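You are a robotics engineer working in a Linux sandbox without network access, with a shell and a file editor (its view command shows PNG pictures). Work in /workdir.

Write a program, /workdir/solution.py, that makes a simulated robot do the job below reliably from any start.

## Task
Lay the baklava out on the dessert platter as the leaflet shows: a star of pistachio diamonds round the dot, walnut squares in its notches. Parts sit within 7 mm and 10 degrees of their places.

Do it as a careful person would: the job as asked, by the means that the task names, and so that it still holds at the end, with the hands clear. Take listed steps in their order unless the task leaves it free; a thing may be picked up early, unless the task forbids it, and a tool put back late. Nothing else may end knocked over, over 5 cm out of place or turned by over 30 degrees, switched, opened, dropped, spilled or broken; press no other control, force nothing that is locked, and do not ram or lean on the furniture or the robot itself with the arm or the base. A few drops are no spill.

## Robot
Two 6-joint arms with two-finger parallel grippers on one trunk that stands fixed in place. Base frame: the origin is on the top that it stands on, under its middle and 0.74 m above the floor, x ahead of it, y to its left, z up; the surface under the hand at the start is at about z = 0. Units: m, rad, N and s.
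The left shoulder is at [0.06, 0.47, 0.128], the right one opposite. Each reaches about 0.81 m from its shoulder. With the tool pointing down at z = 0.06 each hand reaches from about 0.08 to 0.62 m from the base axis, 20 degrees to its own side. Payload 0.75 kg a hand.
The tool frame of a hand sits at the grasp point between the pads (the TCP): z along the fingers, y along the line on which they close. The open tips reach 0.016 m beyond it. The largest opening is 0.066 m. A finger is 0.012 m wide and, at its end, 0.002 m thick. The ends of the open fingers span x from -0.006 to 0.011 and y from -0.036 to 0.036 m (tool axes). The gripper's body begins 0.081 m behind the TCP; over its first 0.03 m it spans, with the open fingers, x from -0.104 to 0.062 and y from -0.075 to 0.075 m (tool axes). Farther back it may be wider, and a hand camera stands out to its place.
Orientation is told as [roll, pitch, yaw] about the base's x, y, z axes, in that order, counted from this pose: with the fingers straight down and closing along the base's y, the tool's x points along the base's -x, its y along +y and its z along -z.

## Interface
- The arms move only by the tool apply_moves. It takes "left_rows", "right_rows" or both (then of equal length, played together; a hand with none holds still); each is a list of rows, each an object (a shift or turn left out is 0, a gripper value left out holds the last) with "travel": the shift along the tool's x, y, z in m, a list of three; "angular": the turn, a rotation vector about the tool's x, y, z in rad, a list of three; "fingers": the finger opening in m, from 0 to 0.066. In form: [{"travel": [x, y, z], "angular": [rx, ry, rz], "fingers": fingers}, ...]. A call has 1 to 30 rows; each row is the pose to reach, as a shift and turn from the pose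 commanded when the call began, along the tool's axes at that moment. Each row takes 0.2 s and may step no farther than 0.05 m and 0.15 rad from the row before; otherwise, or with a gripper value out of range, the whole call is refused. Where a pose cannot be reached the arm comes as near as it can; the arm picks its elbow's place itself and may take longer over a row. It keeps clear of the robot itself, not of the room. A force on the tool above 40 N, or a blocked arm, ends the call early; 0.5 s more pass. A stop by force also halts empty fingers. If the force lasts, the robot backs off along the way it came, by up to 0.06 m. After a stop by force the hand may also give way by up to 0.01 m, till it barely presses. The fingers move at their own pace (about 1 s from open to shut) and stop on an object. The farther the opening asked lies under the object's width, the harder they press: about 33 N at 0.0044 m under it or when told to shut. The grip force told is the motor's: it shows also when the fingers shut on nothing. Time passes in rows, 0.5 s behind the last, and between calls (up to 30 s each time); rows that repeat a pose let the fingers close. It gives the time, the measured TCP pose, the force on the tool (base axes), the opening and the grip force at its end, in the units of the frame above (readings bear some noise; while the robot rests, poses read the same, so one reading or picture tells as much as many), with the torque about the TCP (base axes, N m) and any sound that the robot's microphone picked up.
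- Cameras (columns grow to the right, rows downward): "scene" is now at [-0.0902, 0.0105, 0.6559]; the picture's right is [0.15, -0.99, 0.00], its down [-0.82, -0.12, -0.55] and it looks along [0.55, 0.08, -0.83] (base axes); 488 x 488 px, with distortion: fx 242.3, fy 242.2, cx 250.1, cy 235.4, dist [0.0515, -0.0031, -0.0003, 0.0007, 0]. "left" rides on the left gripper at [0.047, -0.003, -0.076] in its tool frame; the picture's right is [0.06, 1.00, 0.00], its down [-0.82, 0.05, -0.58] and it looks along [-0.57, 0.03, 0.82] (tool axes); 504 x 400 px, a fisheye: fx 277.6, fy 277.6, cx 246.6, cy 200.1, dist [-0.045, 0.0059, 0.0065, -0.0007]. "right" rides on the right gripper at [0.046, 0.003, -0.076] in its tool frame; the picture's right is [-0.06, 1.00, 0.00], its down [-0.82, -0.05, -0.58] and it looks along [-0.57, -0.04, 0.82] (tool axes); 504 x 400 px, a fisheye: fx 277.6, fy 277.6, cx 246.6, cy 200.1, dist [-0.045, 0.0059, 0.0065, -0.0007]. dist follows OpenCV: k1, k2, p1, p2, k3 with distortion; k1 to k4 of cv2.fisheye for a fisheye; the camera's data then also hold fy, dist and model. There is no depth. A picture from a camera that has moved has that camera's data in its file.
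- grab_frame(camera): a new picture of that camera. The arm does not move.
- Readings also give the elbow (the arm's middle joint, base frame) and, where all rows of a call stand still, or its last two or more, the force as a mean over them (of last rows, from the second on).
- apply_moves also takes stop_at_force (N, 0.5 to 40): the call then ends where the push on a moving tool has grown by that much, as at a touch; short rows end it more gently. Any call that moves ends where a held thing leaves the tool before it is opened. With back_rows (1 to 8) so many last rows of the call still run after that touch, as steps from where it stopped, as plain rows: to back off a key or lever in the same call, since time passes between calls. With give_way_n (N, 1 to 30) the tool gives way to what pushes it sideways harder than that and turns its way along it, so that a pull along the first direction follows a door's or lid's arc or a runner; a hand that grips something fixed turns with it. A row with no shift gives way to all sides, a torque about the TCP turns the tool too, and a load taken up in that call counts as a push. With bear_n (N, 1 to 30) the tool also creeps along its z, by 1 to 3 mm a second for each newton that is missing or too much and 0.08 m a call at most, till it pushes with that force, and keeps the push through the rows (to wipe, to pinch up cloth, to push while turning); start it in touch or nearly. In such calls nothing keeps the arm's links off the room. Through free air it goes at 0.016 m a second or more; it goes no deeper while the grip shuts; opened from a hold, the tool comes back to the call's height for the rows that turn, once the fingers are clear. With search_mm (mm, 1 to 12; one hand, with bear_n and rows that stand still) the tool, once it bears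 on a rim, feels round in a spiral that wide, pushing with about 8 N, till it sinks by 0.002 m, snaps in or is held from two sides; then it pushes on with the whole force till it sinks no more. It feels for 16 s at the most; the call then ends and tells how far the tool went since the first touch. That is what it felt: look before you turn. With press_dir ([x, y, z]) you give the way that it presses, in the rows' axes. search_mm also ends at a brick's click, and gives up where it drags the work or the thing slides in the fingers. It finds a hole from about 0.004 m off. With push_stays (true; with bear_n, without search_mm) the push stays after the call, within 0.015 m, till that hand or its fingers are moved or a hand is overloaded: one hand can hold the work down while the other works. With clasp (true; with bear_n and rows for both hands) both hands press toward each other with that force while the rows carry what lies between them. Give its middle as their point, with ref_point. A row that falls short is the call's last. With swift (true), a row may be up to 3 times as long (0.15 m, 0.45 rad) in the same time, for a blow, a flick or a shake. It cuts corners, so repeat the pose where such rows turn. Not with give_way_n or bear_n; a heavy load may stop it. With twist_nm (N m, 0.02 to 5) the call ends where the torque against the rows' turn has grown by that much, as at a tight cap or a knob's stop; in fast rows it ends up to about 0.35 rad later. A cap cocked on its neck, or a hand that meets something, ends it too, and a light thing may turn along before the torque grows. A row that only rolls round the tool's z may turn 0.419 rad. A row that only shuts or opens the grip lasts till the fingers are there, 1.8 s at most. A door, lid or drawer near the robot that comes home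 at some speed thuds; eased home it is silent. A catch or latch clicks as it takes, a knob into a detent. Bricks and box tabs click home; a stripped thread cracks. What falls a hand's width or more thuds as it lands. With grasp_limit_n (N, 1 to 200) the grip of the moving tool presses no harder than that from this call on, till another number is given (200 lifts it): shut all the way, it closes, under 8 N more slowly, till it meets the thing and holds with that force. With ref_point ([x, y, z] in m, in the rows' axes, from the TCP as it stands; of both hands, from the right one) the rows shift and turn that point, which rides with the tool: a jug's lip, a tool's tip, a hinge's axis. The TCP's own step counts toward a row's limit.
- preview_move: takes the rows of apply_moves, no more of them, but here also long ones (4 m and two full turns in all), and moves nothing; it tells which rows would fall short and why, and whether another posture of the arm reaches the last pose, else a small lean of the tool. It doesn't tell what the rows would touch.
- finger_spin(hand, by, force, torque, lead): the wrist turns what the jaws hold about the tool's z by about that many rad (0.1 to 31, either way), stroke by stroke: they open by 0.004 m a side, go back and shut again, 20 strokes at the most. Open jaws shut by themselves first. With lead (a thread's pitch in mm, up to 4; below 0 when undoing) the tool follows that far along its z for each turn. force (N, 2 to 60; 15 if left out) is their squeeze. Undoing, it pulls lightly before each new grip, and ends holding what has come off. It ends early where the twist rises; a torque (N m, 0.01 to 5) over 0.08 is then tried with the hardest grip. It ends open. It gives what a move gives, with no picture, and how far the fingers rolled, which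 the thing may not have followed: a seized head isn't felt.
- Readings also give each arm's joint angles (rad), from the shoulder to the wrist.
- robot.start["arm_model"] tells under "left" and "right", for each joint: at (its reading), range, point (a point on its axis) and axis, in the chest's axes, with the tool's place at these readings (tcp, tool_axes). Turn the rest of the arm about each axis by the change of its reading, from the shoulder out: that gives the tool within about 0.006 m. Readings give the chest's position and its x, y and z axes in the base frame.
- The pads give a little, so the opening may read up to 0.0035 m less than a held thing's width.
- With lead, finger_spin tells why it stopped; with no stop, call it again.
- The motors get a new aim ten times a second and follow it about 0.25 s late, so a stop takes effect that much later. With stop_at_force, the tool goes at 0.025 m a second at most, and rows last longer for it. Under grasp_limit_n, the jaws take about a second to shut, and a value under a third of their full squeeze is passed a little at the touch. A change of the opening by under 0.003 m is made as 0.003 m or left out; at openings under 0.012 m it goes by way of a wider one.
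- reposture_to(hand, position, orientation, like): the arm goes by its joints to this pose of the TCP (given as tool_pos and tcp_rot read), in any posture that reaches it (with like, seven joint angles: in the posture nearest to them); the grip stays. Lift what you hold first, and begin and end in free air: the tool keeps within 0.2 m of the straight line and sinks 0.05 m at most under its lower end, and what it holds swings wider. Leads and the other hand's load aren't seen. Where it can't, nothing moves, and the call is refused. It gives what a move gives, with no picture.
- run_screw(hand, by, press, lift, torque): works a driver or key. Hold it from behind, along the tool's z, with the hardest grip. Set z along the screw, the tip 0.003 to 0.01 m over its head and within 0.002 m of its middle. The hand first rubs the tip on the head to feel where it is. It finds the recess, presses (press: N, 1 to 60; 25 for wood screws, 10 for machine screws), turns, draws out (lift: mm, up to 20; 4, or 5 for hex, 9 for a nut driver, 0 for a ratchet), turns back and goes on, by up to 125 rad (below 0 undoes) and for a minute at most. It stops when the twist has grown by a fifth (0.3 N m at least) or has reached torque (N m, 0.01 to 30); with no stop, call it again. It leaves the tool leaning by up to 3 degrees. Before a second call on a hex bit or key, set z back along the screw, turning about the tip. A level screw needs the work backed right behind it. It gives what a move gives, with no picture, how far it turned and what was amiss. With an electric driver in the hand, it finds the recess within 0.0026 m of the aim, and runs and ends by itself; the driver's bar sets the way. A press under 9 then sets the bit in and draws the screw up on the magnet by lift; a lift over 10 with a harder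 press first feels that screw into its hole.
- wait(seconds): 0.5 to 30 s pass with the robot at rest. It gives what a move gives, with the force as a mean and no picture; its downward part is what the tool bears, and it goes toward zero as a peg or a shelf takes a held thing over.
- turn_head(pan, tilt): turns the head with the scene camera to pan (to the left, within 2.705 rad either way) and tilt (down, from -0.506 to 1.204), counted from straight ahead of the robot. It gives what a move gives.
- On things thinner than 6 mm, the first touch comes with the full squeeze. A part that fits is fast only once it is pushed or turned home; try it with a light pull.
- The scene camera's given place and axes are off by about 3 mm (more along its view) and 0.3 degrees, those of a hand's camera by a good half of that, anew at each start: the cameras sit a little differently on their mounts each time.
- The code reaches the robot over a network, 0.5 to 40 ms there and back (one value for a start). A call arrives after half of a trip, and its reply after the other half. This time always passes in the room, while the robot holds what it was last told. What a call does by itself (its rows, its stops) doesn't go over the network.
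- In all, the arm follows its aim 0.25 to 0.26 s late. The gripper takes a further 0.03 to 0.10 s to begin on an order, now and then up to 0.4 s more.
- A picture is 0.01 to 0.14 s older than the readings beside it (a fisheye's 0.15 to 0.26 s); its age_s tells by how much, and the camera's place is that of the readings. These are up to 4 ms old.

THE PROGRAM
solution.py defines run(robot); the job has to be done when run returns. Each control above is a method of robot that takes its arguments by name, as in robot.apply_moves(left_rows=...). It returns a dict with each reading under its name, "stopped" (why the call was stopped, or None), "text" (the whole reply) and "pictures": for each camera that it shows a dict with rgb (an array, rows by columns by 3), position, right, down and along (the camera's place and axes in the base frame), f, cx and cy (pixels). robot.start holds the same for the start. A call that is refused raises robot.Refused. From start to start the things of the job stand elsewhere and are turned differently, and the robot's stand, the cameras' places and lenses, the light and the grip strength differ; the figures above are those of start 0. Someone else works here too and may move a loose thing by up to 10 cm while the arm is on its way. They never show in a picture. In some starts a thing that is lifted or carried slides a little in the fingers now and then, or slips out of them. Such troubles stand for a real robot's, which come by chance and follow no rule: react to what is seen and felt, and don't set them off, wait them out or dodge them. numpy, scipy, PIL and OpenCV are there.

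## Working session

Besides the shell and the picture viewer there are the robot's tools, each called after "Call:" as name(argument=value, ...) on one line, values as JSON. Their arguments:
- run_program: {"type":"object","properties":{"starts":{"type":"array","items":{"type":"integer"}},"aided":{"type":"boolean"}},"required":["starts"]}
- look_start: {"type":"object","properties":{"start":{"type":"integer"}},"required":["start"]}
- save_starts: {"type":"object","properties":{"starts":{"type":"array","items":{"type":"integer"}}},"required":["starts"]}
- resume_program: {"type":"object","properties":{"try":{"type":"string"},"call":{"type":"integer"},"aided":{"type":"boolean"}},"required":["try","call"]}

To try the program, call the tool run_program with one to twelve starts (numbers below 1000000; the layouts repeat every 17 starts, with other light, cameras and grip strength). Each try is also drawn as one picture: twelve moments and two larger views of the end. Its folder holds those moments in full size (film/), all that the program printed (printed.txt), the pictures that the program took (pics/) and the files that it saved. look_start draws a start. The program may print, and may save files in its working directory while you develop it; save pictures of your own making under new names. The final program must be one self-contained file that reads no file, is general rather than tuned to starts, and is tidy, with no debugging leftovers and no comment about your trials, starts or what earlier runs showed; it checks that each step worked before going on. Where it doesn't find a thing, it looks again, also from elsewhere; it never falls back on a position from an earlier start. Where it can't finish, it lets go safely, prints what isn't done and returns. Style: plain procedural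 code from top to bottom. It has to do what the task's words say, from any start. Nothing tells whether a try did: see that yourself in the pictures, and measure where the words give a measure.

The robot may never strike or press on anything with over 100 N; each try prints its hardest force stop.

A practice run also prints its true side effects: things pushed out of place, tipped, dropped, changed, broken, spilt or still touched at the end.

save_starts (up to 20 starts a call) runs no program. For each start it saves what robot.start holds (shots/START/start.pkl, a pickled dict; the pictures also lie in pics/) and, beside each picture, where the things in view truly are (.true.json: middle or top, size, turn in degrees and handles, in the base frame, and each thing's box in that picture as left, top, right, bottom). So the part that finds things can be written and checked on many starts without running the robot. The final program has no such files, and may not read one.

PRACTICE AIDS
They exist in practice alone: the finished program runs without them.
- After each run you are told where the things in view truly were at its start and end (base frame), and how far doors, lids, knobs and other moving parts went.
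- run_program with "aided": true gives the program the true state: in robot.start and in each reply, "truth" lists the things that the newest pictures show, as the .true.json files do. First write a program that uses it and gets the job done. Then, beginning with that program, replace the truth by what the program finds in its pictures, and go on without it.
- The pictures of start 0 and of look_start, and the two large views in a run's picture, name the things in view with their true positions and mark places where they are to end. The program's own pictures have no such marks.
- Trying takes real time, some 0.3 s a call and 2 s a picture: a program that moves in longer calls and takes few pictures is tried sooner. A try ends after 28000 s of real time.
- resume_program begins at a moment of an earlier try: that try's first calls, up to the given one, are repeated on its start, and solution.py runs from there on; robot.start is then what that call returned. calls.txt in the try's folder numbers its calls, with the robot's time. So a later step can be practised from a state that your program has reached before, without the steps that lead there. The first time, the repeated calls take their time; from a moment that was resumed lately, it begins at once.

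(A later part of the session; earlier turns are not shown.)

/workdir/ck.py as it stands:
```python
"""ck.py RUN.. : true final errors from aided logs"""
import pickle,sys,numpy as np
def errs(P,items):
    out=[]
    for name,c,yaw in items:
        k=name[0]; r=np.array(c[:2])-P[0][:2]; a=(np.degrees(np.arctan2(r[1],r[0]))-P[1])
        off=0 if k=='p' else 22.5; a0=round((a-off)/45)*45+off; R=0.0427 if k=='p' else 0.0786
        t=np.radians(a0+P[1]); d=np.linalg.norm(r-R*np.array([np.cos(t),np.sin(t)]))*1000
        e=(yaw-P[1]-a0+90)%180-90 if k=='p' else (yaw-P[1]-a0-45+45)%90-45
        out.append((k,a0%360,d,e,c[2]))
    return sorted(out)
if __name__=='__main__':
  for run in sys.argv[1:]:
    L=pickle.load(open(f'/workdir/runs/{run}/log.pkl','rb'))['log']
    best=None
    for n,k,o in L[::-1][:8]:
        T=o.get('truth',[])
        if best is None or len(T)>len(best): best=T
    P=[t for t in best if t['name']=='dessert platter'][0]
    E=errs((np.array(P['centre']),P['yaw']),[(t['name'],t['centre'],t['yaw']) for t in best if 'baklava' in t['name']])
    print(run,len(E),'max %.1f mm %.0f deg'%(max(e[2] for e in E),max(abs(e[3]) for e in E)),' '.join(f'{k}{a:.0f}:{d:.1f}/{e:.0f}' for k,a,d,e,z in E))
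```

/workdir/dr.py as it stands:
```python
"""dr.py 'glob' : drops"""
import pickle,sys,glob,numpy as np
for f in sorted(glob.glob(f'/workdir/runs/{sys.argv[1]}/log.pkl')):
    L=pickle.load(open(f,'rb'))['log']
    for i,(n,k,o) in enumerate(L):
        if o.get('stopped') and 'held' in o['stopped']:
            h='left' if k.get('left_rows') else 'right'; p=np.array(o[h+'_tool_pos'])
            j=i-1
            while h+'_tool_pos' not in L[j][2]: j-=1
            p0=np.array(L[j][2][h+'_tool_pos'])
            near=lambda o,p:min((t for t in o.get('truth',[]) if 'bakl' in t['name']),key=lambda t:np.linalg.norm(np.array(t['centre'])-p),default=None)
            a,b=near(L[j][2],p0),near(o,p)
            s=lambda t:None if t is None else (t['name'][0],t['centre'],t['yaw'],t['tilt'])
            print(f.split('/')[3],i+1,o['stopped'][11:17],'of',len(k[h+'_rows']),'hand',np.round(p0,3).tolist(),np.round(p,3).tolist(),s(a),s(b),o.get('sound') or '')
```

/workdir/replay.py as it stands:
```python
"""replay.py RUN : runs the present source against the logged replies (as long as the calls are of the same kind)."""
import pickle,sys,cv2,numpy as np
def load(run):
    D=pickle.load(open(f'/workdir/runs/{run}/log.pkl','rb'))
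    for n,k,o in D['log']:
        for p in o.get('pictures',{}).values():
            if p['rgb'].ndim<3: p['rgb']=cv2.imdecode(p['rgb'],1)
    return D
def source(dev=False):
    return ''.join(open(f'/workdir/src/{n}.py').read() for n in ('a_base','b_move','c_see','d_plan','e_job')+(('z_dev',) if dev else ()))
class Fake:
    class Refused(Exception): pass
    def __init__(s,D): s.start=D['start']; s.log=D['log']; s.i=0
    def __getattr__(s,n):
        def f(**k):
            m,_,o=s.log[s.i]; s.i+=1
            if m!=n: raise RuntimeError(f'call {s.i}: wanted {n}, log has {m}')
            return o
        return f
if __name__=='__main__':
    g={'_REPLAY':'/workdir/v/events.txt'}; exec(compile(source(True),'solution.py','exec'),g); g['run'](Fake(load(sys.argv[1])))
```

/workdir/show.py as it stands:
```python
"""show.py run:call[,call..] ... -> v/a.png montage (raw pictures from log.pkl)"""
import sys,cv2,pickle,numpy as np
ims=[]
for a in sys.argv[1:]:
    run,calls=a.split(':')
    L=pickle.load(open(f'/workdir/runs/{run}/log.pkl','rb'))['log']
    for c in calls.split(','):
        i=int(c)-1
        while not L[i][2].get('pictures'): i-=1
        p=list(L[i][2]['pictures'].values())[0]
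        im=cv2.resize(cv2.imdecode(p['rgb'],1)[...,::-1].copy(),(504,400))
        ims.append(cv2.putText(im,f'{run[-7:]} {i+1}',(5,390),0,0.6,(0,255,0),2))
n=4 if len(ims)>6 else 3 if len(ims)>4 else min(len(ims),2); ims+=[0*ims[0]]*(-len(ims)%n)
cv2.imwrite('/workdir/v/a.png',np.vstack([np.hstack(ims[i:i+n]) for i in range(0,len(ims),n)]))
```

Call:
run_program(starts=[4,2,6,7,9,10,11,12,13,14,15], aided=true)

```text
start 4: the program ran to its end; ended at 915 s after 530 calls; force stops 0; side effects: none; picture: runs/023_start4/film.png
truly, at the start (base frame, m): dessert platter middle [0.335, -0.1, 0.008], turned -93.0 degrees; pistachio baklava middle [0.088, 0.255, 0.018], turned -91.0 degrees; pistachio baklava middle [0.083, 0.15, 0.018], turned -92.0 degrees; pistachio baklava middle [0.159, 0.256, 0.018], turned -96.0 degrees; pistachio baklava middle [0.159, 0.146, 0.018], turned -94.0 degrees; pistachio baklava middle [0.237, 0.254, 0.018], turned -87.0 degrees; pistachio baklava middle [0.232, 0.145, 0.018], turned -91.0 degrees; pistachio baklava middle [0.307, 0.252, 0.018], turned -91.0 degrees; pistachio baklava middle [0.308, 0.146, 0.018], turned -95.0 degrees; walnut baklava middle [0.223, -0.349, 0.018], turned -91.0 degrees; walnut baklava middle [0.226, -0.432, 0.018], turned -93.0 degrees; walnut baklava middle [0.294, -0.347, 0.018], turned -88.0 degrees; walnut baklava middle [0.297, -0.429, 0.018], turned -90.0 degrees; walnut baklava middle [0.369, -0.346, 0.018], turned -92.0 degrees; walnut baklava middle [0.372, -0.428, 0.018], turned -85.0 degrees; walnut baklava middle [0.443, -0.341, 0.018], turned -85.0 degrees
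truly, at the end (base frame, m): dessert platter middle [0.335, -0.1, 0.008], turned -93.0 degrees; pistachio baklava middle [0.306, -0.067, 0.022], turned -47.0 degrees; pistachio baklava middle [0.337, -0.058, 0.022], turned -92.0 degrees; pistachio baklava middle [0.367, -0.07, 0.022], turned -138.0 degrees; pistachio baklava middle [0.378, -0.102, 0.022], turned 177.0 degrees; pistachio baklava middle [0.302, -0.13, 0.022], turned -138.0 degrees; pistachio baklava middle [0.332, -0.146, 0.022], turned -93.0 degrees; pistachio baklava middle [0.289, -0.099, 0.022], turned 177.0 degrees; pistachio baklava middle [0.365, -0.133, 0.022], turned 133.0 degrees; walnut baklava middle [0.368, -0.028, 0.022], turned -72.0 degrees; walnut baklava middle [0.299, -0.173, 0.022], turned -71.0 degrees; walnut baklava middle [0.409, -0.074, 0.022], turned -25.0 degrees; walnut baklava middle [0.26, -0.067, 0.022], turned -71.0 degrees; walnut baklava middle [0.305, -0.026, 0.022], turned -25.0 degrees; walnut baklava middle [0.361, -0.177, 0.022], turned -25.0 degrees; walnut baklava middle [0.258, -0.129, 0.022], turned -26.0 degrees
Done: all 16 pieces lie in their places.
calls 530 pics 174 sim 915.2 cpu 122 stops []
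n=16 unclear 0 yaw -1.7 p134:0.9/0 p182:3.4/0 p225:1.8/1 p268:4.1/0 p314:2.1/0 p360:0.8/0 p45:0.8/0 p90:0.6/1 w115:3.4/1 w159:4.1/1 w203:3.6/0 w22:1.0/0 w246:3.0/0 w292:3.1/0 w337:1.4/0 w68:0.8/2

start 2: the program ran to its end; ended at 1008 s after 599 calls; force stops 0; side effects: none; picture: runs/023_start2/film.png
truly, at the start (base frame, m): dessert platter middle [0.397, -0.046, 0.008], turned -90.0 degrees; pistachio baklava middle [0.25, 0.354, 0.018], turned -101.0 degrees; pistachio baklava middle [0.227, 0.251, 0.018], turned -102.0 degrees; pistachio baklava middle [0.32, 0.342, 0.018], turned -106.0 degrees; pistachio baklava middle [0.301, 0.234, 0.018], turned -104.0 degrees; pistachio baklava middle [0.396, 0.327, 0.018], turned -97.0 degrees; pistachio baklava middle [0.373, 0.22, 0.018], turned -101.0 degrees; pistachio baklava middle [0.465, 0.312, 0.018], turned -101.0 degrees; pistachio baklava middle [0.448, 0.208, 0.018], turned -106.0 degrees; walnut baklava middle [0.266, -0.352, 0.018], turned -75.0 degrees; walnut baklava middle [0.291, -0.432, 0.018], turned -77.0 degrees; walnut baklava middle [0.333, -0.331, 0.018], turned -72.0 degrees; walnut baklava middle [0.359, -0.408, 0.018], turned -74.0 degrees; walnut baklava middle [0.405, -0.309, 0.018], turned -76.0 degrees; walnut baklava middle [0.431, -0.387, 0.018], turned -69.0 degrees; walnut baklava middle [0.475, -0.284, 0.018], turned -69.0 degrees
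truly, at the end (base frame, m): dessert platter middle [0.397, -0.046, 0.008], turned -90.0 degrees; pistachio baklava middle [0.366, -0.013, 0.022], turned 135.0 degrees; pistachio baklava middle [0.427, -0.078, 0.022], turned -44.0 degrees; pistachio baklava middle [0.429, -0.015, 0.022], turned -134.0 degrees; pistachio baklava middle [0.44, -0.046, 0.022], turned -180.0 degrees; pistachio baklava middle [0.365, -0.078, 0.022], turned -136.0 degrees; pistachio baklava middle [0.395, -0.09, 0.022], turned -91.0 degrees; pistachio baklava middle [0.397, -0.002, 0.022], turned -90.0 degrees; pistachio baklava middle [0.353, -0.045, 0.022], turned -180.0 degrees; walnut baklava middle [0.472, -0.015, 0.022], turned -23.0 degrees; walnut baklava middle [0.366, -0.121, 0.022], turned -67.0 degrees; walnut baklava middle [0.426, 0.029, 0.022], turned -69.0 degrees; walnut baklava middle [0.472, -0.077, 0.022], turned -69.0 degrees; walnut baklava middle [0.427, -0.121, 0.022], turned -22.0 degrees; walnut baklava middle [0.366, 0.027, 0.022], turned -23.0 degrees; walnut baklava middle [0.321, -0.078, 0.022], turned -22.0 degrees
Done: all 16 pieces lie in their places.
calls 599 pics 196 sim 1008.3 cpu 128 stops []
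n=16 unclear 0 yaw 0.3 p134:1.0/1 p177:2.9/1 p225:4.3/1 p266:3.5/1 p312:2.5/1 p359:0.7/1 p44:1.7/0 p89:0.7/0 w114:1.6/0 w159:3.8/1 w203:3.8/0 w22:2.0/1 w247:3.0/0 w291:2.6/0 w337:1.7/2 w68:2.6/2

start 6: the program ran to its end; ended at 898 s after 491 calls; force stops 0; side effects: none; picture: runs/023_start6/film.png
truly, at the start (base frame, m): dessert platter middle [0.363, 0.056, 0.008], turned -88.0 degrees; pistachio baklava middle [0.232, 0.408, 0.018], turned -90.0 degrees; pistachio baklava middle [0.229, 0.302, 0.018], turned -91.0 degrees; pistachio baklava middle [0.303, 0.409, 0.018], turned -95.0 degrees; pistachio baklava middle [0.305, 0.299, 0.018], turned -93.0 degrees; pistachio baklava middle [0.381, 0.408, 0.018], turned -86.0 degrees; pistachio baklava middle [0.378, 0.299, 0.018], turned -90.0 degrees; pistachio baklava middle [0.451, 0.407, 0.018], turned -90.0 degrees; pistachio baklava middle [0.454, 0.301, 0.018], turned -95.0 degrees; walnut baklava middle [0.175, -0.18, 0.018], turned -110.0 degrees; walnut baklava middle [0.151, -0.259, 0.018], turned -112.0 degrees; walnut baklava middle [0.242, -0.2, 0.018], turned -107.0 degrees; walnut baklava middle [0.219, -0.278, 0.018], turned -109.0 degrees; walnut baklava middle [0.314, -0.223, 0.018], turned -110.0 degrees; walnut baklava middle [0.291, -0.301, 0.018], turned -104.0 degrees; walnut baklava middle [0.386, -0.242, 0.018], turned -104.0 degrees
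truly, at the end (base frame, m): dessert platter middle [0.363, 0.056, 0.008], turned -88.0 degrees; pistachio baklava middle [0.392, 0.089, 0.022], turned -134.0 degrees; pistachio baklava middle [0.397, 0.024, 0.022], turned 137.0 degrees; pistachio baklava middle [0.333, 0.024, 0.022], turned -134.0 degrees; pistachio baklava middle [0.406, 0.056, 0.022], turned 2.0 degrees; pistachio baklava middle [0.361, 0.101, 0.022], turned -88.0 degrees; pistachio baklava middle [0.365, 0.012, 0.022], turned -89.0 degrees; pistachio baklava middle [0.33, 0.088, 0.022], turned 137.0 degrees; pistachio baklava middle [0.318, 0.054, 0.022], turned -178.0 degrees; walnut baklava middle [0.328, 0.13, 0.022], turned -111.0 degrees; walnut baklava middle [0.334, -0.02, 0.022], turned -156.0 degrees; walnut baklava middle [0.436, 0.089, 0.022], turned -111.0 degrees; walnut baklava middle [0.439, 0.027, 0.022], turned -155.0 degrees; walnut baklava middle [0.288, 0.024, 0.022], turned -111.0 degrees; walnut baklava middle [0.391, 0.132, 0.022], turned -66.0 degrees; walnut baklava middle [0.395, -0.019, 0.022], turned -19.0 degrees
Done: all 16 pieces lie in their places.
calls 491 pics 164 sim 897.5 cpu 136 stops [(205, 'stopped in row 6 (left hand): the held t')]
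n=16 unclear 0 yaw 1.7 p134:3.7/0 p181:2.9/0 p1:1.1/1 p225:1.4/1 p270:1.6/1 p315:4.2/0 p47:2.6/0 p92:2.6/1 w113:3.6/0 w157:2.5/1 w202:3.5/0 w23:1.0/1 w247:2.4/0 w292:2.7/1 w337:2.7/0 w68:2.9/1

start 7: the program ran to its end; ended at 984 s after 555 calls; force stops 0; side effects: none; picture: runs/023_start7/film.png
truly, at the start (base frame, m): dessert platter middle [0.402, 0.059, 0.008], turned -89.0 degrees; pistachio baklava middle [0.259, 0.434, 0.018], turned -93.0 degrees; pistachio baklava middle [0.25, 0.329, 0.018], turned -95.0 degrees; pistachio baklava middle [0.33, 0.432, 0.018], turned -98.0 degrees; pistachio baklava middle [0.326, 0.322, 0.018], turned -96.0 degrees; pistachio baklava middle [0.407, 0.427, 0.018], turned -89.0 degrees; pistachio baklava middle [0.399, 0.318, 0.018], turned -94.0 degrees; pistachio baklava middle [0.478, 0.422, 0.018], turned -93.0 degrees; pistachio baklava middle [0.474, 0.316, 0.018], turned -98.0 degrees; walnut baklava middle [0.218, -0.196, 0.018], turned -98.0 degrees; walnut baklava middle [0.21, -0.279, 0.018], turned -100.0 degrees; walnut baklava middle [0.288, -0.202, 0.018], turned -95.0 degrees; walnut baklava middle [0.281, -0.284, 0.018], turned -97.0 degrees; walnut baklava middle [0.363, -0.21, 0.018], turned -99.0 degrees; walnut baklava middle [0.356, -0.292, 0.018], turned -92.0 degrees; walnut baklava middle [0.437, -0.214, 0.018], turned -92.0 degrees
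truly, at the end (base frame, m): dessert platter middle [0.402, 0.059, 0.008], turned -89.0 degrees; pistachio baklava middle [0.371, 0.09, 0.022], turned -45.0 degrees; pistachio baklava middle [0.445, 0.061, 0.022], turned 1.0 degrees; pistachio baklava middle [0.435, 0.091, 0.022], turned -134.0 degrees; pistachio baklava middle [0.357, 0.059, 0.022], turned -179.0 degrees; pistachio baklava middle [0.433, 0.027, 0.022], turned 136.0 degrees; pistachio baklava middle [0.403, 0.014, 0.022], turned -90.0 degrees; pistachio baklava middle [0.37, 0.029, 0.022], turned -135.0 degrees; pistachio baklava middle [0.401, 0.105, 0.022], turned -90.0 degrees; walnut baklava middle [0.476, 0.092, 0.022], turned 158.0 degrees; walnut baklava middle [0.374, -0.013, 0.022], turned 115.0 degrees; walnut baklava middle [0.37, 0.134, 0.022], turned -22.0 degrees; walnut baklava middle [0.328, 0.09, 0.022], turned 113.0 degrees; walnut baklava middle [0.328, 0.028, 0.022], turned -112.0 degrees; walnut baklava middle [0.433, 0.134, 0.022], turned 23.0 degrees; walnut baklava middle [0.435, -0.016, 0.022], turned 66.0 degrees
Done: all 16 pieces lie in their places.
calls 555 pics 185 sim 983.6 cpu 124 stops [(104, 'stopped in row 9 (left hand): the held t'), (495, 'stopped in row 6 (left hand): the held t')]
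n=16 unclear 0 yaw -1.8 p135:2.5/1 p179:3.4/0 p1:0.6/1 p223:2.6/0 p270:1.8/0 p313:3.9/1 p45:2.0/1 p92:4.2/0 w113:3.1/1 w157:2.4/1 w203:2.6/1 w23:1.9/0 w247:0.8/1 w293:2.6/1 w338:1.0/2 w68:2.3/0

start 9: the program ran to its end; ended at 688 s after 413 calls; force stops 0; side effects: none; picture: runs/023_start9/film.png
truly, at the start (base frame, m): dessert platter middle [0.295, -0.01, 0.008], turned 90.0 degrees; pistachio baklava middle [0.241, 0.375, 0.018], turned -101.0 degrees; pistachio baklava middle [0.218, 0.272, 0.018], turned -102.0 degrees; pistachio baklava middle [0.311, 0.363, 0.018], turned -106.0 degrees; pistachio baklava middle [0.292, 0.255, 0.018], turned -104.0 degrees; pistachio baklava middle [0.387, 0.348, 0.018], turned -97.0 degrees; pistachio baklava middle [0.364, 0.241, 0.018], turned -101.0 degrees; pistachio baklava middle [0.456, 0.333, 0.018], turned -101.0 degrees; pistachio baklava middle [0.439, 0.229, 0.018], turned -105.0 degrees; walnut baklava middle [0.2, -0.239, 0.018], turned -95.0 degrees; walnut baklava middle [0.197, -0.323, 0.018], turned -97.0 degrees; walnut baklava middle [0.271, -0.242, 0.018], turned -92.0 degrees; walnut baklava middle [0.268, -0.324, 0.018], turned -94.0 degrees; walnut baklava middle [0.346, -0.246, 0.018], turned -96.0 degrees; walnut baklava middle [0.343, -0.328, 0.018], turned -89.0 degrees; walnut baklava middle [0.42, -0.247, 0.018], turned -89.0 degrees
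truly, at the end (base frame, m): dessert platter middle [0.295, -0.01, 0.008], turned 90.0 degrees; pistachio baklava middle [0.326, 0.023, 0.022], turned -133.0 degrees; pistachio baklava middle [0.324, -0.042, 0.022], turned -45.0 degrees; pistachio baklava middle [0.263, -0.041, 0.022], turned -135.0 degrees; pistachio baklava middle [0.339, -0.009, 0.022], turned 179.0 degrees; pistachio baklava middle [0.295, 0.035, 0.022], turned -90.0 degrees; pistachio baklava middle [0.295, -0.053, 0.022], turned -90.0 degrees; pistachio baklava middle [0.264, 0.022, 0.022], turned 135.0 degrees; pistachio baklava middle [0.25, -0.01, 0.022], turned -180.0 degrees; walnut baklava middle [0.369, -0.041, 0.022], turned -157.0 degrees; walnut baklava middle [0.263, -0.084, 0.022], turned -157.0 degrees; walnut baklava middle [0.263, 0.064, 0.022], turned -112.0 degrees; walnut baklava middle [0.325, -0.085, 0.022], turned -21.0 degrees; walnut baklava middle [0.37, 0.019, 0.022], turned -112.0 degrees; walnut baklava middle [0.326, 0.066, 0.022], turned 23.0 degrees; walnut baklava middle [0.22, -0.042, 0.022], turned -25.0 degrees
Done: all 16 pieces lie in their places.
calls 413 pics 145 sim 688.2 cpu 98 stops []
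n=16 unclear 0 yaw 0.8 p0:0.1/0 p136:0.9/1 p180:2.6/1 p224:1.6/1 p269:0.9/1 p313:2.1/1 p46:1.4/1 p90:2.6/0 w112:1.2/0 w159:2.4/2 w204:3.1/1 w21:2.9/0 w247:2.2/1 w292:2.4/1 w337:1.5/1 w68:3.4/0

start 10: the program ran to its end; ended at 901 s after 535 calls; force stops 0; side effects: none; picture: runs/023_start10/film.png
truly, at the start (base frame, m): dessert platter middle [0.377, -0.062, 0.008], turned -90.0 degrees; pistachio baklava middle [0.181, 0.297, 0.018], turned -83.0 degrees; pistachio baklava middle [0.192, 0.192, 0.018], turned -84.0 degrees; pistachio baklava middle [0.251, 0.308, 0.018], turned -87.0 degrees; pistachio baklava middle [0.268, 0.199, 0.018], turned -85.0 degrees; pistachio baklava middle [0.329, 0.318, 0.018], turned -79.0 degrees; pistachio baklava middle [0.34, 0.209, 0.018], turned -83.0 degrees; pistachio baklava middle [0.399, 0.326, 0.018], turned -82.0 degrees; pistachio baklava middle [0.415, 0.221, 0.018], turned -87.0 degrees; walnut baklava middle [0.229, -0.301, 0.018], turned -91.0 degrees; walnut baklava middle [0.231, -0.384, 0.018], turned -93.0 degrees; walnut baklava middle [0.3, -0.299, 0.018], turned -89.0 degrees; walnut baklava middle [0.302, -0.381, 0.018], turned -90.0 degrees; walnut baklava middle [0.375, -0.298, 0.018], turned -92.0 degrees; walnut baklava middle [0.377, -0.38, 0.018], turned -86.0 degrees; walnut baklava middle [0.449, -0.294, 0.018], turned -86.0 degrees
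truly, at the end (base frame, m): dessert platter middle [0.377, -0.062, 0.008], turned -90.0 degrees; pistachio baklava middle [0.346, -0.03, 0.022], turned -45.0 degrees; pistachio baklava middle [0.409, -0.092, 0.022], turned -45.0 degrees; pistachio baklava middle [0.41, -0.03, 0.022], turned -136.0 degrees; pistachio baklava middle [0.42, -0.062, 0.022], turned 180.0 degrees; pistachio baklava middle [0.333, -0.062, 0.022], turned -180.0 degrees; pistachio baklava middle [0.376, -0.107, 0.022], turned -90.0 degrees; pistachio baklava middle [0.346, -0.094, 0.022], turned -135.0 degrees; pistachio baklava middle [0.377, -0.017, 0.022], turned -90.0 degrees; walnut baklava middle [0.451, -0.095, 0.022], turned 23.0 degrees; walnut baklava middle [0.344, -0.138, 0.022], turned -67.0 degrees; walnut baklava middle [0.452, -0.033, 0.022], turned -24.0 degrees; walnut baklava middle [0.305, -0.029, 0.022], turned -67.0 degrees; walnut baklava middle [0.345, 0.012, 0.022], turned -23.0 degrees; walnut baklava middle [0.301, -0.094, 0.022], turned -22.0 degrees; walnut baklava middle [0.407, 0.012, 0.022], turned -68.0 degrees
Done: all 16 pieces lie in their places.
calls 535 pics 183 sim 901.4 cpu 125 stops [(106, 'stopped in row 6 (left hand): the held t'), (419, 'stopped in row 6 (right hand): the held ')]
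n=16 unclear 0 yaw 0.8 p134:1.0/2 p180:0.1/1 p226:3.8/0 p267:2.7/1 p316:1.2/1 p358:1.5/1 p43:1.4/1 p89:1.6/0 w114:1.5/2 w156:2.4/0 w203:3.5/0 w21:3.4/1 w246:4.8/1 w291:3.7/0 w336:2.9/1 w67:2.3/0

start 11: the program ran to its end; ended at 1171 s after 690 calls; force stops 0; side effects: none; picture: runs/023_start11/film.png
truly, at the start (base frame, m): dessert platter middle [0.411, -0.097, 0.008], turned -87.0 degrees; pistachio baklava middle [0.245, 0.301, 0.018], turned -99.0 degrees; pistachio baklava middle [0.225, 0.198, 0.018], turned -100.0 degrees; pistachio baklava middle [0.316, 0.292, 0.018], turned -104.0 degrees; pistachio baklava middle [0.3, 0.183, 0.018], turned -102.0 degrees; pistachio baklava middle [0.392, 0.279, 0.018], turned -95.0 degrees; pistachio baklava middle [0.373, 0.172, 0.018], turned -99.0 degrees; pistachio baklava middle [0.462, 0.267, 0.018], turned -99.0 degrees; pistachio baklava middle [0.448, 0.162, 0.018], turned -104.0 degrees; walnut baklava middle [0.27, -0.357, 0.018], turned -95.0 degrees; walnut baklava middle [0.266, -0.44, 0.018], turned -97.0 degrees; walnut baklava middle [0.34, -0.36, 0.018], turned -92.0 degrees; walnut baklava middle [0.337, -0.441, 0.018], turned -94.0 degrees; walnut baklava middle [0.415, -0.363, 0.018], turned -96.0 degrees; walnut baklava middle [0.412, -0.445, 0.018], turned -89.0 degrees; walnut baklava middle [0.489, -0.364, 0.018], turned -89.0 degrees
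truly, at the end (base frame, m): dessert platter middle [0.411, -0.097, 0.008], turned -87.0 degrees; pistachio baklava middle [0.379, -0.067, 0.022], turned -41.0 degrees; pistachio baklava middle [0.443, -0.128, 0.022], turned -41.0 degrees; pistachio baklava middle [0.441, -0.064, 0.022], turned -132.0 degrees; pistachio baklava middle [0.455, -0.094, 0.022], turned -177.0 degrees; pistachio baklava middle [0.382, -0.13, 0.022], turned -132.0 degrees; pistachio baklava middle [0.413, -0.141, 0.022], turned 94.0 degrees; pistachio baklava middle [0.409, -0.053, 0.022], turned -87.0 degrees; pistachio baklava middle [0.367, -0.099, 0.022], turned -177.0 degrees; walnut baklava middle [0.447, -0.171, 0.022], turned -21.0 degrees; walnut baklava middle [0.384, -0.173, 0.022], turned -64.0 degrees; walnut baklava middle [0.483, -0.064, 0.022], turned -18.0 degrees; walnut baklava middle [0.334, -0.071, 0.022], turned -65.0 degrees; walnut baklava middle [0.377, -0.025, 0.022], turned 71.0 degrees; walnut baklava middle [0.438, -0.02, 0.022], turned 115.0 degrees; walnut baklava middle [0.337, -0.134, 0.022], turned -19.0 degrees
Done: all 16 pieces lie in their places.
calls 690 pics 238 sim 1171.2 cpu 181 stops []
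n=16 unclear 0 yaw 3.5 p0:1.9/0 p134:1.2/0 p178:2.8/1 p225:3.2/1 p268:2.2/1 p312:3.1/0 p45:1.6/0 p89:1.5/1 w114:2.4/1 w158:3.1/1 w204:4.6/0 w21:4.3/0 w247:2.4/0 w293:4.2/1 w338:1.6/0 w68:3.4/0

start 12: the program ran to its end; ended at 822 s after 502 calls; force stops 0; side effects: none; picture: runs/023_start12/film.png
truly, at the start (base frame, m): dessert platter middle [0.36, -0.047, 0.008], turned -89.0 degrees; pistachio baklava middle [0.2, 0.321, 0.018], turned -90.0 degrees; pistachio baklava middle [0.197, 0.215, 0.018], turned -91.0 degrees; pistachio baklava middle [0.271, 0.322, 0.018], turned -94.0 degrees; pistachio baklava middle [0.274, 0.212, 0.018], turned -93.0 degrees; pistachio baklava middle [0.349, 0.322, 0.018], turned -86.0 degrees; pistachio baklava middle [0.347, 0.213, 0.018], turned -90.0 degrees; pistachio baklava middle [0.419, 0.321, 0.018], turned -89.0 degrees; pistachio baklava middle [0.422, 0.216, 0.018], turned -94.0 degrees; walnut baklava middle [0.233, -0.343, 0.018], turned -77.0 degrees; walnut baklava middle [0.255, -0.424, 0.018], turned -79.0 degrees; walnut baklava middle [0.301, -0.324, 0.018], turned -74.0 degrees; walnut baklava middle [0.323, -0.403, 0.018], turned -76.0 degrees; walnut baklava middle [0.373, -0.304, 0.018], turned -78.0 degrees; walnut baklava middle [0.396, -0.383, 0.018], turned -71.0 degrees; walnut baklava middle [0.444, -0.282, 0.018], turned -71.0 degrees
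truly, at the end (base frame, m): dessert platter middle [0.36, -0.047, 0.008], turned -89.0 degrees; pistachio baklava middle [0.329, -0.016, 0.022], turned 136.0 degrees; pistachio baklava middle [0.36, -0.004, 0.022], turned -89.0 degrees; pistachio baklava middle [0.39, -0.014, 0.022], turned 45.0 degrees; pistachio baklava middle [0.402, -0.046, 0.022], turned -179.0 degrees; pistachio baklava middle [0.392, -0.079, 0.022], turned -43.0 degrees; pistachio baklava middle [0.361, -0.092, 0.022], turned -89.0 degrees; pistachio baklava middle [0.33, -0.079, 0.022], turned -133.0 degrees; pistachio baklava middle [0.317, -0.048, 0.022], turned -179.0 degrees; walnut baklava middle [0.435, -0.08, 0.022], turned 24.0 degrees; walnut baklava middle [0.33, -0.122, 0.022], turned -66.0 degrees; walnut baklava middle [0.433, -0.015, 0.022], turned -21.0 degrees; walnut baklava middle [0.285, -0.017, 0.022], turned -66.0 degrees; walnut baklava middle [0.328, 0.026, 0.022], turned -24.0 degrees; walnut baklava middle [0.388, 0.03, 0.022], turned -67.0 degrees; walnut baklava middle [0.285, -0.08, 0.022], turned -22.0 degrees
Done: all 16 pieces lie in their places.
calls 502 pics 172 sim 822.4 cpu 115 stops []
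n=16 unclear 0 yaw 0.6 p136:1.1/1 p181:1.5/0 p226:2.8/0 p270:2.3/1 p312:3.2/1 p360:0.8/2 p46:1.4/0 p90:0.1/0 w112:1.5/2 w158:1.9/1 w203:2.9/0 w22:0.6/0 w247:2.5/1 w292:3.5/1 w336:4.5/0 w69:3.9/1

start 13: the program ran to its end; ended at 878 s after 485 calls; force stops 0; side effects: none; picture: runs/023_start13/film.png
truly, at the start (base frame, m): dessert platter middle [0.382, 0.05, 0.008], turned -89.0 degrees; pistachio baklava middle [0.272, 0.452, 0.018], turned -95.0 degrees; pistachio baklava middle [0.26, 0.348, 0.018], turned -96.0 degrees; pistachio baklava middle [0.343, 0.448, 0.018], turned -99.0 degrees; pistachio baklava middle [0.336, 0.339, 0.018], turned -97.0 degrees; pistachio baklava middle [0.42, 0.442, 0.018], turned -91.0 degrees; pistachio baklava middle [0.409, 0.333, 0.018], turned -95.0 degrees; pistachio baklava middle [0.49, 0.435, 0.018], turned -94.0 degrees; pistachio baklava middle [0.485, 0.329, 0.018], turned -99.0 degrees; walnut baklava middle [0.172, -0.226, 0.018], turned -81.0 degrees; walnut baklava middle [0.189, -0.307, 0.018], turned -83.0 degrees; walnut baklava middle [0.241, -0.211, 0.018], turned -78.0 degrees; walnut baklava middle [0.259, -0.291, 0.018], turned -80.0 degrees; walnut baklava middle [0.315, -0.196, 0.018], turned -82.0 degrees; walnut baklava middle [0.332, -0.277, 0.018], turned -75.0 degrees; walnut baklava middle [0.387, -0.179, 0.018], turned -75.0 degrees
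truly, at the end (base frame, m): dessert platter middle [0.382, 0.05, 0.008], turned -89.0 degrees; pistachio baklava middle [0.412, 0.081, 0.022], turned -135.0 degrees; pistachio baklava middle [0.382, 0.004, 0.022], turned -90.0 degrees; pistachio baklava middle [0.413, 0.021, 0.022], turned 136.0 degrees; pistachio baklava middle [0.426, 0.05, 0.022], turned 2.0 degrees; pistachio baklava middle [0.351, 0.019, 0.022], turned -136.0 degrees; pistachio baklava middle [0.381, 0.095, 0.022], turned -90.0 degrees; pistachio baklava middle [0.349, 0.081, 0.022], turned 136.0 degrees; pistachio baklava middle [0.338, 0.051, 0.022], turned -179.0 degrees; walnut baklava middle [0.458, 0.021, 0.022], turned 22.0 degrees; walnut baklava middle [0.35, -0.025, 0.022], turned -157.0 degrees; walnut baklava middle [0.455, 0.081, 0.022], turned 159.0 degrees; walnut baklava middle [0.307, 0.081, 0.022], turned 113.0 degrees; walnut baklava middle [0.35, 0.125, 0.022], turned 68.0 degrees; walnut baklava middle [0.412, 0.125, 0.022], turned -68.0 degrees; walnut baklava middle [0.31, 0.019, 0.022], turned 66.0 degrees
Done: all 16 pieces lie in their places.
calls 485 pics 172 sim 877.9 cpu 118 stops []
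n=16 unclear 0 yaw 3.9 p136:2.7/0 p180:2.5/0 p225:0.8/0 p270:4.3/2 p316:1.4/1 p360:1.5/1 p45:2.4/1 p92:3.1/1 w113:2.5/0 w157:2.5/0 w203:0.9/2 w22:1.3/0 w246:3.1/0 w292:2.5/1 w339:2.3/0 w67:2.3/1

start 14: the program ran to its end; ended at 2831 s after 1940 calls; force stops 0; side effects: none; picture: runs/023_start14/film.png
truly, at the start (base frame, m): dessert platter middle [0.396, 0.052, 0.008], turned -90.0 degrees; pistachio baklava middle [0.237, 0.421, 0.018], turned -94.0 degrees; pistachio baklava middle [0.227, 0.316, 0.018], turned -95.0 degrees; pistachio baklava middle [0.308, 0.418, 0.018], turned -98.0 degrees; pistachio baklava middle [0.303, 0.308, 0.018], turned -97.0 degrees; pistachio baklava middle [0.386, 0.412, 0.018], turned -90.0 degrees; pistachio baklava middle [0.376, 0.303, 0.018], turned -94.0 degrees; pistachio baklava middle [0.456, 0.406, 0.018], turned -93.0 degrees; pistachio baklava middle [0.452, 0.301, 0.018], turned -98.0 degrees; walnut baklava middle [0.157, -0.182, 0.018], turned -94.0 degrees; walnut baklava middle [0.155, -0.265, 0.018], turned -96.0 degrees; walnut baklava middle [0.228, -0.184, 0.018], turned -91.0 degrees; walnut baklava middle [0.227, -0.265, 0.018], turned -93.0 degrees; walnut baklava middle [0.303, -0.186, 0.018], turned -95.0 degrees; walnut baklava middle [0.302, -0.268, 0.018], turned -88.0 degrees; walnut baklava middle [0.377, -0.185, 0.018], turned -88.0 degrees
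truly, at the end (base frame, m): dessert platter middle [0.396, 0.052, 0.008], turned -89.0 degrees; pistachio baklava middle [0.364, 0.083, 0.022], turned -45.0 degrees; pistachio baklava middle [0.427, 0.019, 0.022], turned -44.0 degrees; pistachio baklava middle [0.428, 0.084, 0.022], turned -135.0 degrees; pistachio baklava middle [0.437, 0.052, 0.022], turned 1.0 degrees; pistachio baklava middle [0.395, 0.096, 0.022], turned -90.0 degrees; pistachio baklava middle [0.395, 0.007, 0.022], turned -91.0 degrees; pistachio baklava middle [0.366, 0.021, 0.022], turned -135.0 degrees; pistachio baklava middle [0.351, 0.052, 0.022], turned -179.0 degrees; walnut baklava middle [0.157, -0.182, 0.018], turned -94.0 degrees; walnut baklava middle [0.155, -0.265, 0.018], turned -96.0 degrees; walnut baklava middle [0.468, 0.083, 0.022], turned -114.0 degrees; walnut baklava middle [0.227, -0.265, 0.018], turned -93.0 degrees; walnut baklava middle [0.303, -0.186, 0.018], turned -95.0 degrees; walnut baklava middle [0.308, 0.016, 0.022], turned 24.0 degrees; walnut baklava middle [0.377, -0.185, 0.018], turned -88.0 degrees
Not done: the pieces don't stay in their places.
0 of the 8 pistachio pieces are not in their places.
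7 of the 8 walnut pieces are not in their places.
calls 1940 pics 647 sim 2830.7 cpu 328 stops []
n=10 unclear 0 yaw 2.1 p135:2.0/0 p178:2.9/1 p225:0.4/1 p268:3.4/1 p313:2.7/0 p360:2.4/1 p46:2.2/1 p91:1.1/0 w203:16.4/45 w22:1.8/0

start 15: the program ran to its end; ended at 837 s after 475 calls; force stops 0; side effects: none; picture: runs/023_start15/film.png
truly, at the start (base frame, m): dessert platter middle [0.366, 0.007, 0.008], turned 179.0 degrees; pistachio baklava middle [0.235, 0.358, 0.018], turned -80.0 degrees; pistachio baklava middle [0.249, 0.253, 0.018], turned -82.0 degrees; pistachio baklava middle [0.304, 0.371, 0.018], turned -85.0 degrees; pistachio baklava middle [0.325, 0.263, 0.018], turned -83.0 degrees; pistachio baklava middle [0.381, 0.384, 0.018], turned -76.0 degrees; pistachio baklava middle [0.397, 0.276, 0.018], turned -80.0 degrees; pistachio baklava middle [0.45, 0.395, 0.018], turned -80.0 degrees; pistachio baklava middle [0.471, 0.291, 0.018], turned -85.0 degrees; walnut baklava middle [0.208, -0.225, 0.018], turned -96.0 degrees; walnut baklava middle [0.203, -0.308, 0.018], turned -98.0 degrees; walnut baklava middle [0.279, -0.229, 0.018], turned -94.0 degrees; walnut baklava middle [0.274, -0.311, 0.018], turned -95.0 degrees; walnut baklava middle [0.354, -0.235, 0.018], turned -97.0 degrees; walnut baklava middle [0.349, -0.317, 0.018], turned -91.0 degrees; walnut baklava middle [0.428, -0.237, 0.018], turned -91.0 degrees
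truly, at the end (base frame, m): dessert platter middle [0.366, 0.007, 0.008], turned 179.0 degrees; pistachio baklava middle [0.396, -0.024, 0.022], turned -46.0 degrees; pistachio baklava middle [0.399, 0.036, 0.022], turned -136.0 degrees; pistachio baklava middle [0.411, 0.005, 0.022], turned 179.0 degrees; pistachio baklava middle [0.366, -0.039, 0.022], turned -91.0 degrees; pistachio baklava middle [0.334, -0.024, 0.022], turned -136.0 degrees; pistachio baklava middle [0.321, 0.007, 0.022], turned -1.0 degrees; pistachio baklava middle [0.335, 0.038, 0.022], turned -46.0 degrees; pistachio baklava middle [0.367, 0.05, 0.022], turned -91.0 degrees; walnut baklava middle [0.395, -0.07, 0.022], turned -114.0 degrees; walnut baklava middle [0.332, -0.068, 0.022], turned -159.0 degrees; walnut baklava middle [0.441, 0.034, 0.022], turned -113.0 degrees; walnut baklava middle [0.441, -0.023, 0.022], turned 111.0 degrees; walnut baklava middle [0.335, 0.082, 0.022], turned -114.0 degrees; walnut baklava middle [0.399, 0.083, 0.022], turned 23.0 degrees; walnut baklava middle [0.29, -0.023, 0.022], turned -24.0 degrees
Done: all 16 pieces lie in their places.
calls 475 pics 162 sim 836.7 cpu 125 stops [(65, 'stopped in row 9 (left hand): the held t')]
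n=16 unclear 0 yaw 0.6 p137:1.5/0 p179:2.0/0 p224:1.3/1 p269:3.3/0 p315:0.7/0 p359:2.5/1 p43:1.4/1 p89:1.3/0 w113:2.3/1 w157:1.5/1 w202:2.7/0 w21:3.7/1 w247:3.2/0 w292:3.4/0 w339:3.1/1 w67:3.9/0
```

```bash
cd /workdir; python3 ck.py $(cd runs; ls -d 023*) 2>&1 | cut -c1-200; python3 sm.py 023_start14 | sed -n '9,18p' | cut -c1-250; python3 dr.py 'runs/023*' 2>&1 | cut -c1-200 | tail -20
```

```text
023_start10 15 max 4.5 mm 2 deg p0:2.5/0 p45:1.8/0 p90:0.3/0 p135:3.3/-1 p180:2.3/0 p225:2.0/0 p270:1.3/0 p315:2.0/0 w68:3.2/0 w112:2.6/-2 w158:1.4/-0 w202:2.4/-0 w248:3.0/0 w292:3.9/0 w338:4.5/0
023_start11 15 max 4.4 mm 2 deg p0:1.4/1 p45:2.4/1 p90:1.6/0 p135:1.9/0 p180:1.4/0 p225:1.5/1 p270:1.4/0 p315:1.3/0 w22:3.7/-2 w112:1.3/2 w158:3.0/-0 w202:1.1/0 w248:2.9/-0 w292:4.4/0 w338:2.1/0
023_start12 15 max 4.6 mm 2 deg p0:2.3/0 p45:2.7/1 p90:0.7/0 p135:2.3/-1 p180:0.8/0 p225:1.4/0 p270:0.4/0 p315:1.3/1 w68:4.6/0 w112:1.1/0 w158:4.0/-0 w202:1.1/-2 w248:2.2/0 w292:3.4/-0 w338:2.2/0
023_start13 15 max 3.7 mm 2 deg p0:3.4/-1 p45:0.7/0 p90:1.5/1 p135:0.4/-1 p180:2.3/-1 p225:2.6/0 p270:2.2/0 p315:1.4/-2 w68:2.9/-2 w112:1.0/0 w158:2.2/-2 w202:3.0/-0 w248:2.9/-0 w292:0.4/-2 w338:3.7/-
023_start14 15 max 323.3 mm 44 deg p0:2.9/-2 p45:3.4/0 p90:1.9/0 p135:2.7/-1 p180:1.3/-1 p225:1.9/-1 p270:2.4/0 p315:0.4/-1 w112:0.4/-2 w292:16.6/-44 w292:262.5/18 w338:164.2/-22 w338:176.9/-28 w338:2
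023_start15 15 max 4.3 mm 2 deg p0:2.4/0 p45:1.9/0 p90:3.4/0 p135:0.4/0 p180:2.6/0 p225:2.4/0 p270:0.4/0 p315:1.4/0 w22:3.1/-0 w68:3.9/-0 w112:3.9/-0 w158:3.2/-0 w202:2.6/0 w248:4.3/2 w292:2.9/-0
023_start2 15 max 3.9 mm 2 deg p0:2.4/-1 p45:1.8/1 p90:0.3/0 p135:2.0/1 p180:1.3/0 p225:2.9/0 p270:1.6/0 p315:2.6/-1 w22:2.4/0 w68:2.6/-2 w112:2.6/-0 w158:2.6/-2 w202:1.0/-0 w292:3.9/0 w338:2.6/0
023_start4 15 max 4.1 mm 2 deg p0:3.4/0 p45:1.9/1 p90:0.4/0 p135:1.5/0 p180:0.7/1 p225:1.3/1 p270:3.6/0 p315:1.9/0 w22:2.9/0 w112:0.3/0 w158:1.3/-2 w202:3.8/0 w248:4.1/-0 w292:4.0/-0 w338:3.0/-0
023_start6 15 max 4.0 mm 2 deg p0:1.4/-1 p45:4.0/0 p90:1.5/0 p135:1.8/-1 p180:2.4/0 p225:3.4/0 p270:2.4/0 p315:1.2/-1 w22:3.5/2 w68:2.8/0 w112:1.5/-0 w158:2.4/-0 w202:3.5/-0 w292:3.5/-0 w338:2.8/-0
023_start7 15 max 3.6 mm 2 deg p0:2.3/-1 p45:2.4/0 p90:1.3/0 p135:3.6/0 p180:3.3/-1 p225:1.4/-1 p270:2.4/0 p315:2.4/-1 w22:3.4/-2 w112:2.5/-0 w158:2.9/-0 w202:3.0/-0 w248:2.4/-0 w292:1.9/-0 w338:1.4/2
023_start9 15 max 3.5 mm 2 deg p0:2.3/0 p45:2.0/0 p90:2.3/0 p135:2.0/0 p180:0.3/0 p225:2.2/0 p270:1.6/-1 p315:2.9/2 w22:2.4/0 w112:3.1/-2 w158:2.4/0 w202:2.4/2 w248:1.7/0 w292:2.6/0 w338:3.5/0
 L0 (-30.2,30.2) pick@180 1.4^43.9 H3.9 f0 d6.5 0.5^21.4 0.4^11.1 | 191 n=8 +p136:1.7/0 
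 R0 (72.6,30.1) via pick@202 7.0^38.9 H6.6 f15 d4.6 0.4^22.7 0.5^-0.3 | 214 n=9 p312:4.3/1 +w202:17.0/45 
 L-8 (72.6,30.1) pick@220 3.8^43.8 H5.0 f1 d6.9 0.3^19.2 0.7^9.4 0.4^9.9 0.8^10.7 | 236 n=9 p313:2.7/0 +w22:0.6/1 -w202:17.0/45 
 R0 (-30.1,72.6) via pick@246 5.0^40.5 3.7^43.5 H6.5 f12 d6.9 2.6^18.0 4.6^-0.7 1.5^-1.0 | 262 n=10 p312:4.1/1 +w203:17.5/45 
 L0 (-30.1,72.6) pick@269 2.9^41.1 H4.5 f2 d4.1 noplatter SLIP_IN_FAIL@274 1.0^42.0 H4.5 f2 d3.8 0.4^19.9 noplatter LOWER_TO_TOPS_FAIL@282 3.9^40.6 H6.2 f14 d4.0 1.1^23.3 0.8^0.5 | 295 n=10 w202:16.0/44 
 L0 (-30.1,72.6) pick@303 0.9^43.4 H4.5 f1 d5.8 0.7^17.5 noplatter LOWER_TO_TOPS_FAIL@310 0.1^41.2 H4.5 f1 d5.2 0.7^20.3 noplatter LOWER_TO_TOPS_FAIL@318 3.2^42.4 H6.4 f13 d5.0 1.8^21.4 0.1^-1.1 | 331 n=10  
 L0 (-30.1,72.6) pick@338 2.9^43.9 H4.6 f1 d6.7 noplatter SLIP_IN_FAIL@343 0.8^40.9 H4.6 f1 d6.4 0.4^18.8 noplatter LOWER_TO_TOPS_FAIL@351 2.9^41.4 H6.2 f13 d6.0 0.5^20.7 1.0^-0.3 | 364 n=10  
 L0 (-30.1,72.6) pick@371 1.1^43.3 H4.2 f1 d6.9 1.6^20.1 noplatter LOWER_TO_TOPS_FAIL@378 1.4^43.2 H4.2 f1 d7.2 noplatter SLIP_IN_FAIL@384 3.4^40.4 H6.2 f13 d6.4 1.1^22.4 0.4^-0.2 | 397 n=10  
 L0 (-30.1,72.6) pick@403 0.9^45.3 H4.4 f0 d7.5 noplatter SLIP_IN_FAIL@408 0.5^41.3 H4.4 f0 d7.3 0.6^21.3 noplatter LOWER_TO_TOPS_FAIL@416 4.5^40.6 H6.1 f12 d7.1 1.4^20.6 1.2^-0.1 | 429 n=10  
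 L0 (-30.1,72.6) pick@436 1.4^42.3 H4.5 f1 d4.9 0.4^20.6 noplatter LOWER_TO_TOPS_FAIL@443 0.6^41.1 H4.5 f2 d4.0 0.4^20.1 noplatter LOWER_TO_TOPS_FAIL@451 3.6^43.6 H6.3 f13 d4.6 0.9^19.9 0.6^-0.7 | 464 n=10  
```

```bash
cd /workdir && python3 show.py 023_start14:271,274,280,282; awk '$1>=269 && $1<=282' runs/023_start14/events.txt | cut -c1-170; for r in runs/023*; do echo -n "$(basename $r):$(grep -c 'measure_platter.*False' $r/events.txt) "; done; cat views.py
```

```text
269 travel left True goal [311.8, 13.2, 85.8] err [-0.5, 1.0, -1.8] rot [-0.0, -0.0, 0.1] w 0.0411 t 448.6
269 pick True
270 travel left True goal [369.2, 126.1, 85.5] err [-1.0, 0.9, 0.5] rot [-0.0, 0.1, 0.2] w 0.0411 t 453.9
271 follow s 0.75 [364.1, 128.7, 74.6] moved [-0.5, 0.4, -1.5] rot [-0.5, -0.8, 0.1] n [-0.8, 0.5]
271 measure_platter left True [400.7, 56.0, 8.0] yaw 2.4 tilt [-0.5, -0.8] drop -0.4
271 left_to_go 2.9 41.1
271 hover shift [-0.8, 2.0] body 4.5 finger 2 depth 4.1
272 travel left True goal [371.1, 127.5, 78.5] err [0.5, 0.3, 0.9] rot [-0.1, -0.2, 0.0] w 0.0411 t 455.5
273 travel left True goal [371.1, 127.5, 64.9] err [-0.1, 0.5, -0.8] rot [-0.1, 0.0, 0.1] w 0.0411 t 456.8
274 follow s 0.91 [367.2, 129.6, 52.6] moved [0.4, -0.1, -0.2] rot [-0.9, -0.1, 0.3] n [-0.0, 1.0]
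274 measure_platter left False [400.7, 56.0, 8.0] yaw 2.4 tilt [-0.5, -0.8] drop -0.4
274 slip_in False
275 travel left True goal [371.0, 127.9, 87.1] err [0.1, -0.7, -1.3] rot [-0.0, 0.1, 0.0] w 0.0411 t 458.6
276 travel left True goal [370.7, 127.4, 87.1] err [0.5, 0.7, 0.1] rot [-0.0, 0.2, 0.5] w 0.0411 t 459.7
277 follow s 0.77 [367.1, 130.0, 75.6] moved [-0.2, 0.1, -0.1] rot [-0.4, -0.1, -0.6] n [0.1, 0.4]
277 measure_platter left True [400.4, 55.9, 8.0] yaw 2.3 tilt [-0.6, -0.9] drop -0.3
277 left_to_go 1.0 42.0
277 hover shift [-0.8, 2.0] body 4.5 finger 2 depth 3.8
278 travel left True goal [370.7, 127.1, 78.8] err [-0.0, -0.0, 0.4] rot [0.1, -0.0, -0.0] w 0.0411 t 461.3
279 travel left True goal [370.7, 127.1, 65.2] err [-0.0, 0.3, 0.0] rot [0.0, -0.1, -0.0] w 0.0411 t 462.6
280 follow s 0.92 [366.8, 129.3, 53.6] moved [0.2, -0.1, -0.0] rot [-0.6, 0.4, 0.4] n [0.3, 0.5]
280 measure_platter left True [400.3, 56.0, 8.0] yaw 2.4 tilt [-0.6, -0.8] drop -0.3
280 left_to_go 0.4 19.9
280 slip_in True
281 travel left True goal [370.2, 127.0, 52.7] err [-0.4, 0.5, -1.6] rot [-0.1, -0.0, -0.1] w 0.0411 t 464.2
282 follow s 0.92 [365.9, 129.6, 39.7] moved [-0.2, -0.0, 0.2] rot [0.6, -0.2, -0.1] n [-0.2, -0.5]
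282 measure_platter left False [400.3, 56.0, 8.0] yaw 2.4 tilt [-0.6, -0.8] drop -0.3
282 lower_to_tops False
023_start10:0 023_start11:11 023_start12:0 023_start13:0 023_start14:98 023_start15:0 023_start2:7 023_start4:0 023_start6:0 023_start7:0 023_start9:0 """collect(run): replays a log and gives every hand view with the state at that time."""
from replay import *
import copy
def views(run,g):
    D=load(run); rb=Fake(D); arms={h:g['make_arm'](rb,h) for h in ('left','right')}; out=[]; done=set()
    w={'platter':g['level'](*D['start']['truth'][0]['centre'][:2],0.008) if 'truth' in D['start'] else g['match_platter'](g['make_view'](p:=[o for n,k,o in D['log'] if k.get('camera')=='scene'][0]['pictures']['scene'],g['camera_pose'](p)),g['level'](0.35,0,0),0.3)}
    for i,(n,k,o) in enumerate(D['log']):
        if 'time_s' in o:
            for a in arms.values(): g['note_readings'](a,o)
        elif k['camera']!='scene':
            a=arms[k['camera']]; p=o['pictures'][k['camera']]
            if a['name'] not in done: g['calibrate_mount'](a,p); done.add(a['name'])
            v=g['hand_view'](a,p); near=g['apart'](g['tool_pose'](a),w['platter'])<0.2 and (a['opening']<0.05 or a['read'][2,3]>0.1)
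            ok=near and g['apart'](g['tool_pose'](a),w['platter'])<(0.13 if a['read'][2,3]<0.12 else 0.2) and g['measure_platter'](a,v,w,g['UNKNOWN'])
            out.append(dict(i=i+1,arm=copy.deepcopy(a),view=v,ok=ok,platter=w['platter'].copy(),rgb=p['rgb'],truth=o.get('truth')))
    return out
```

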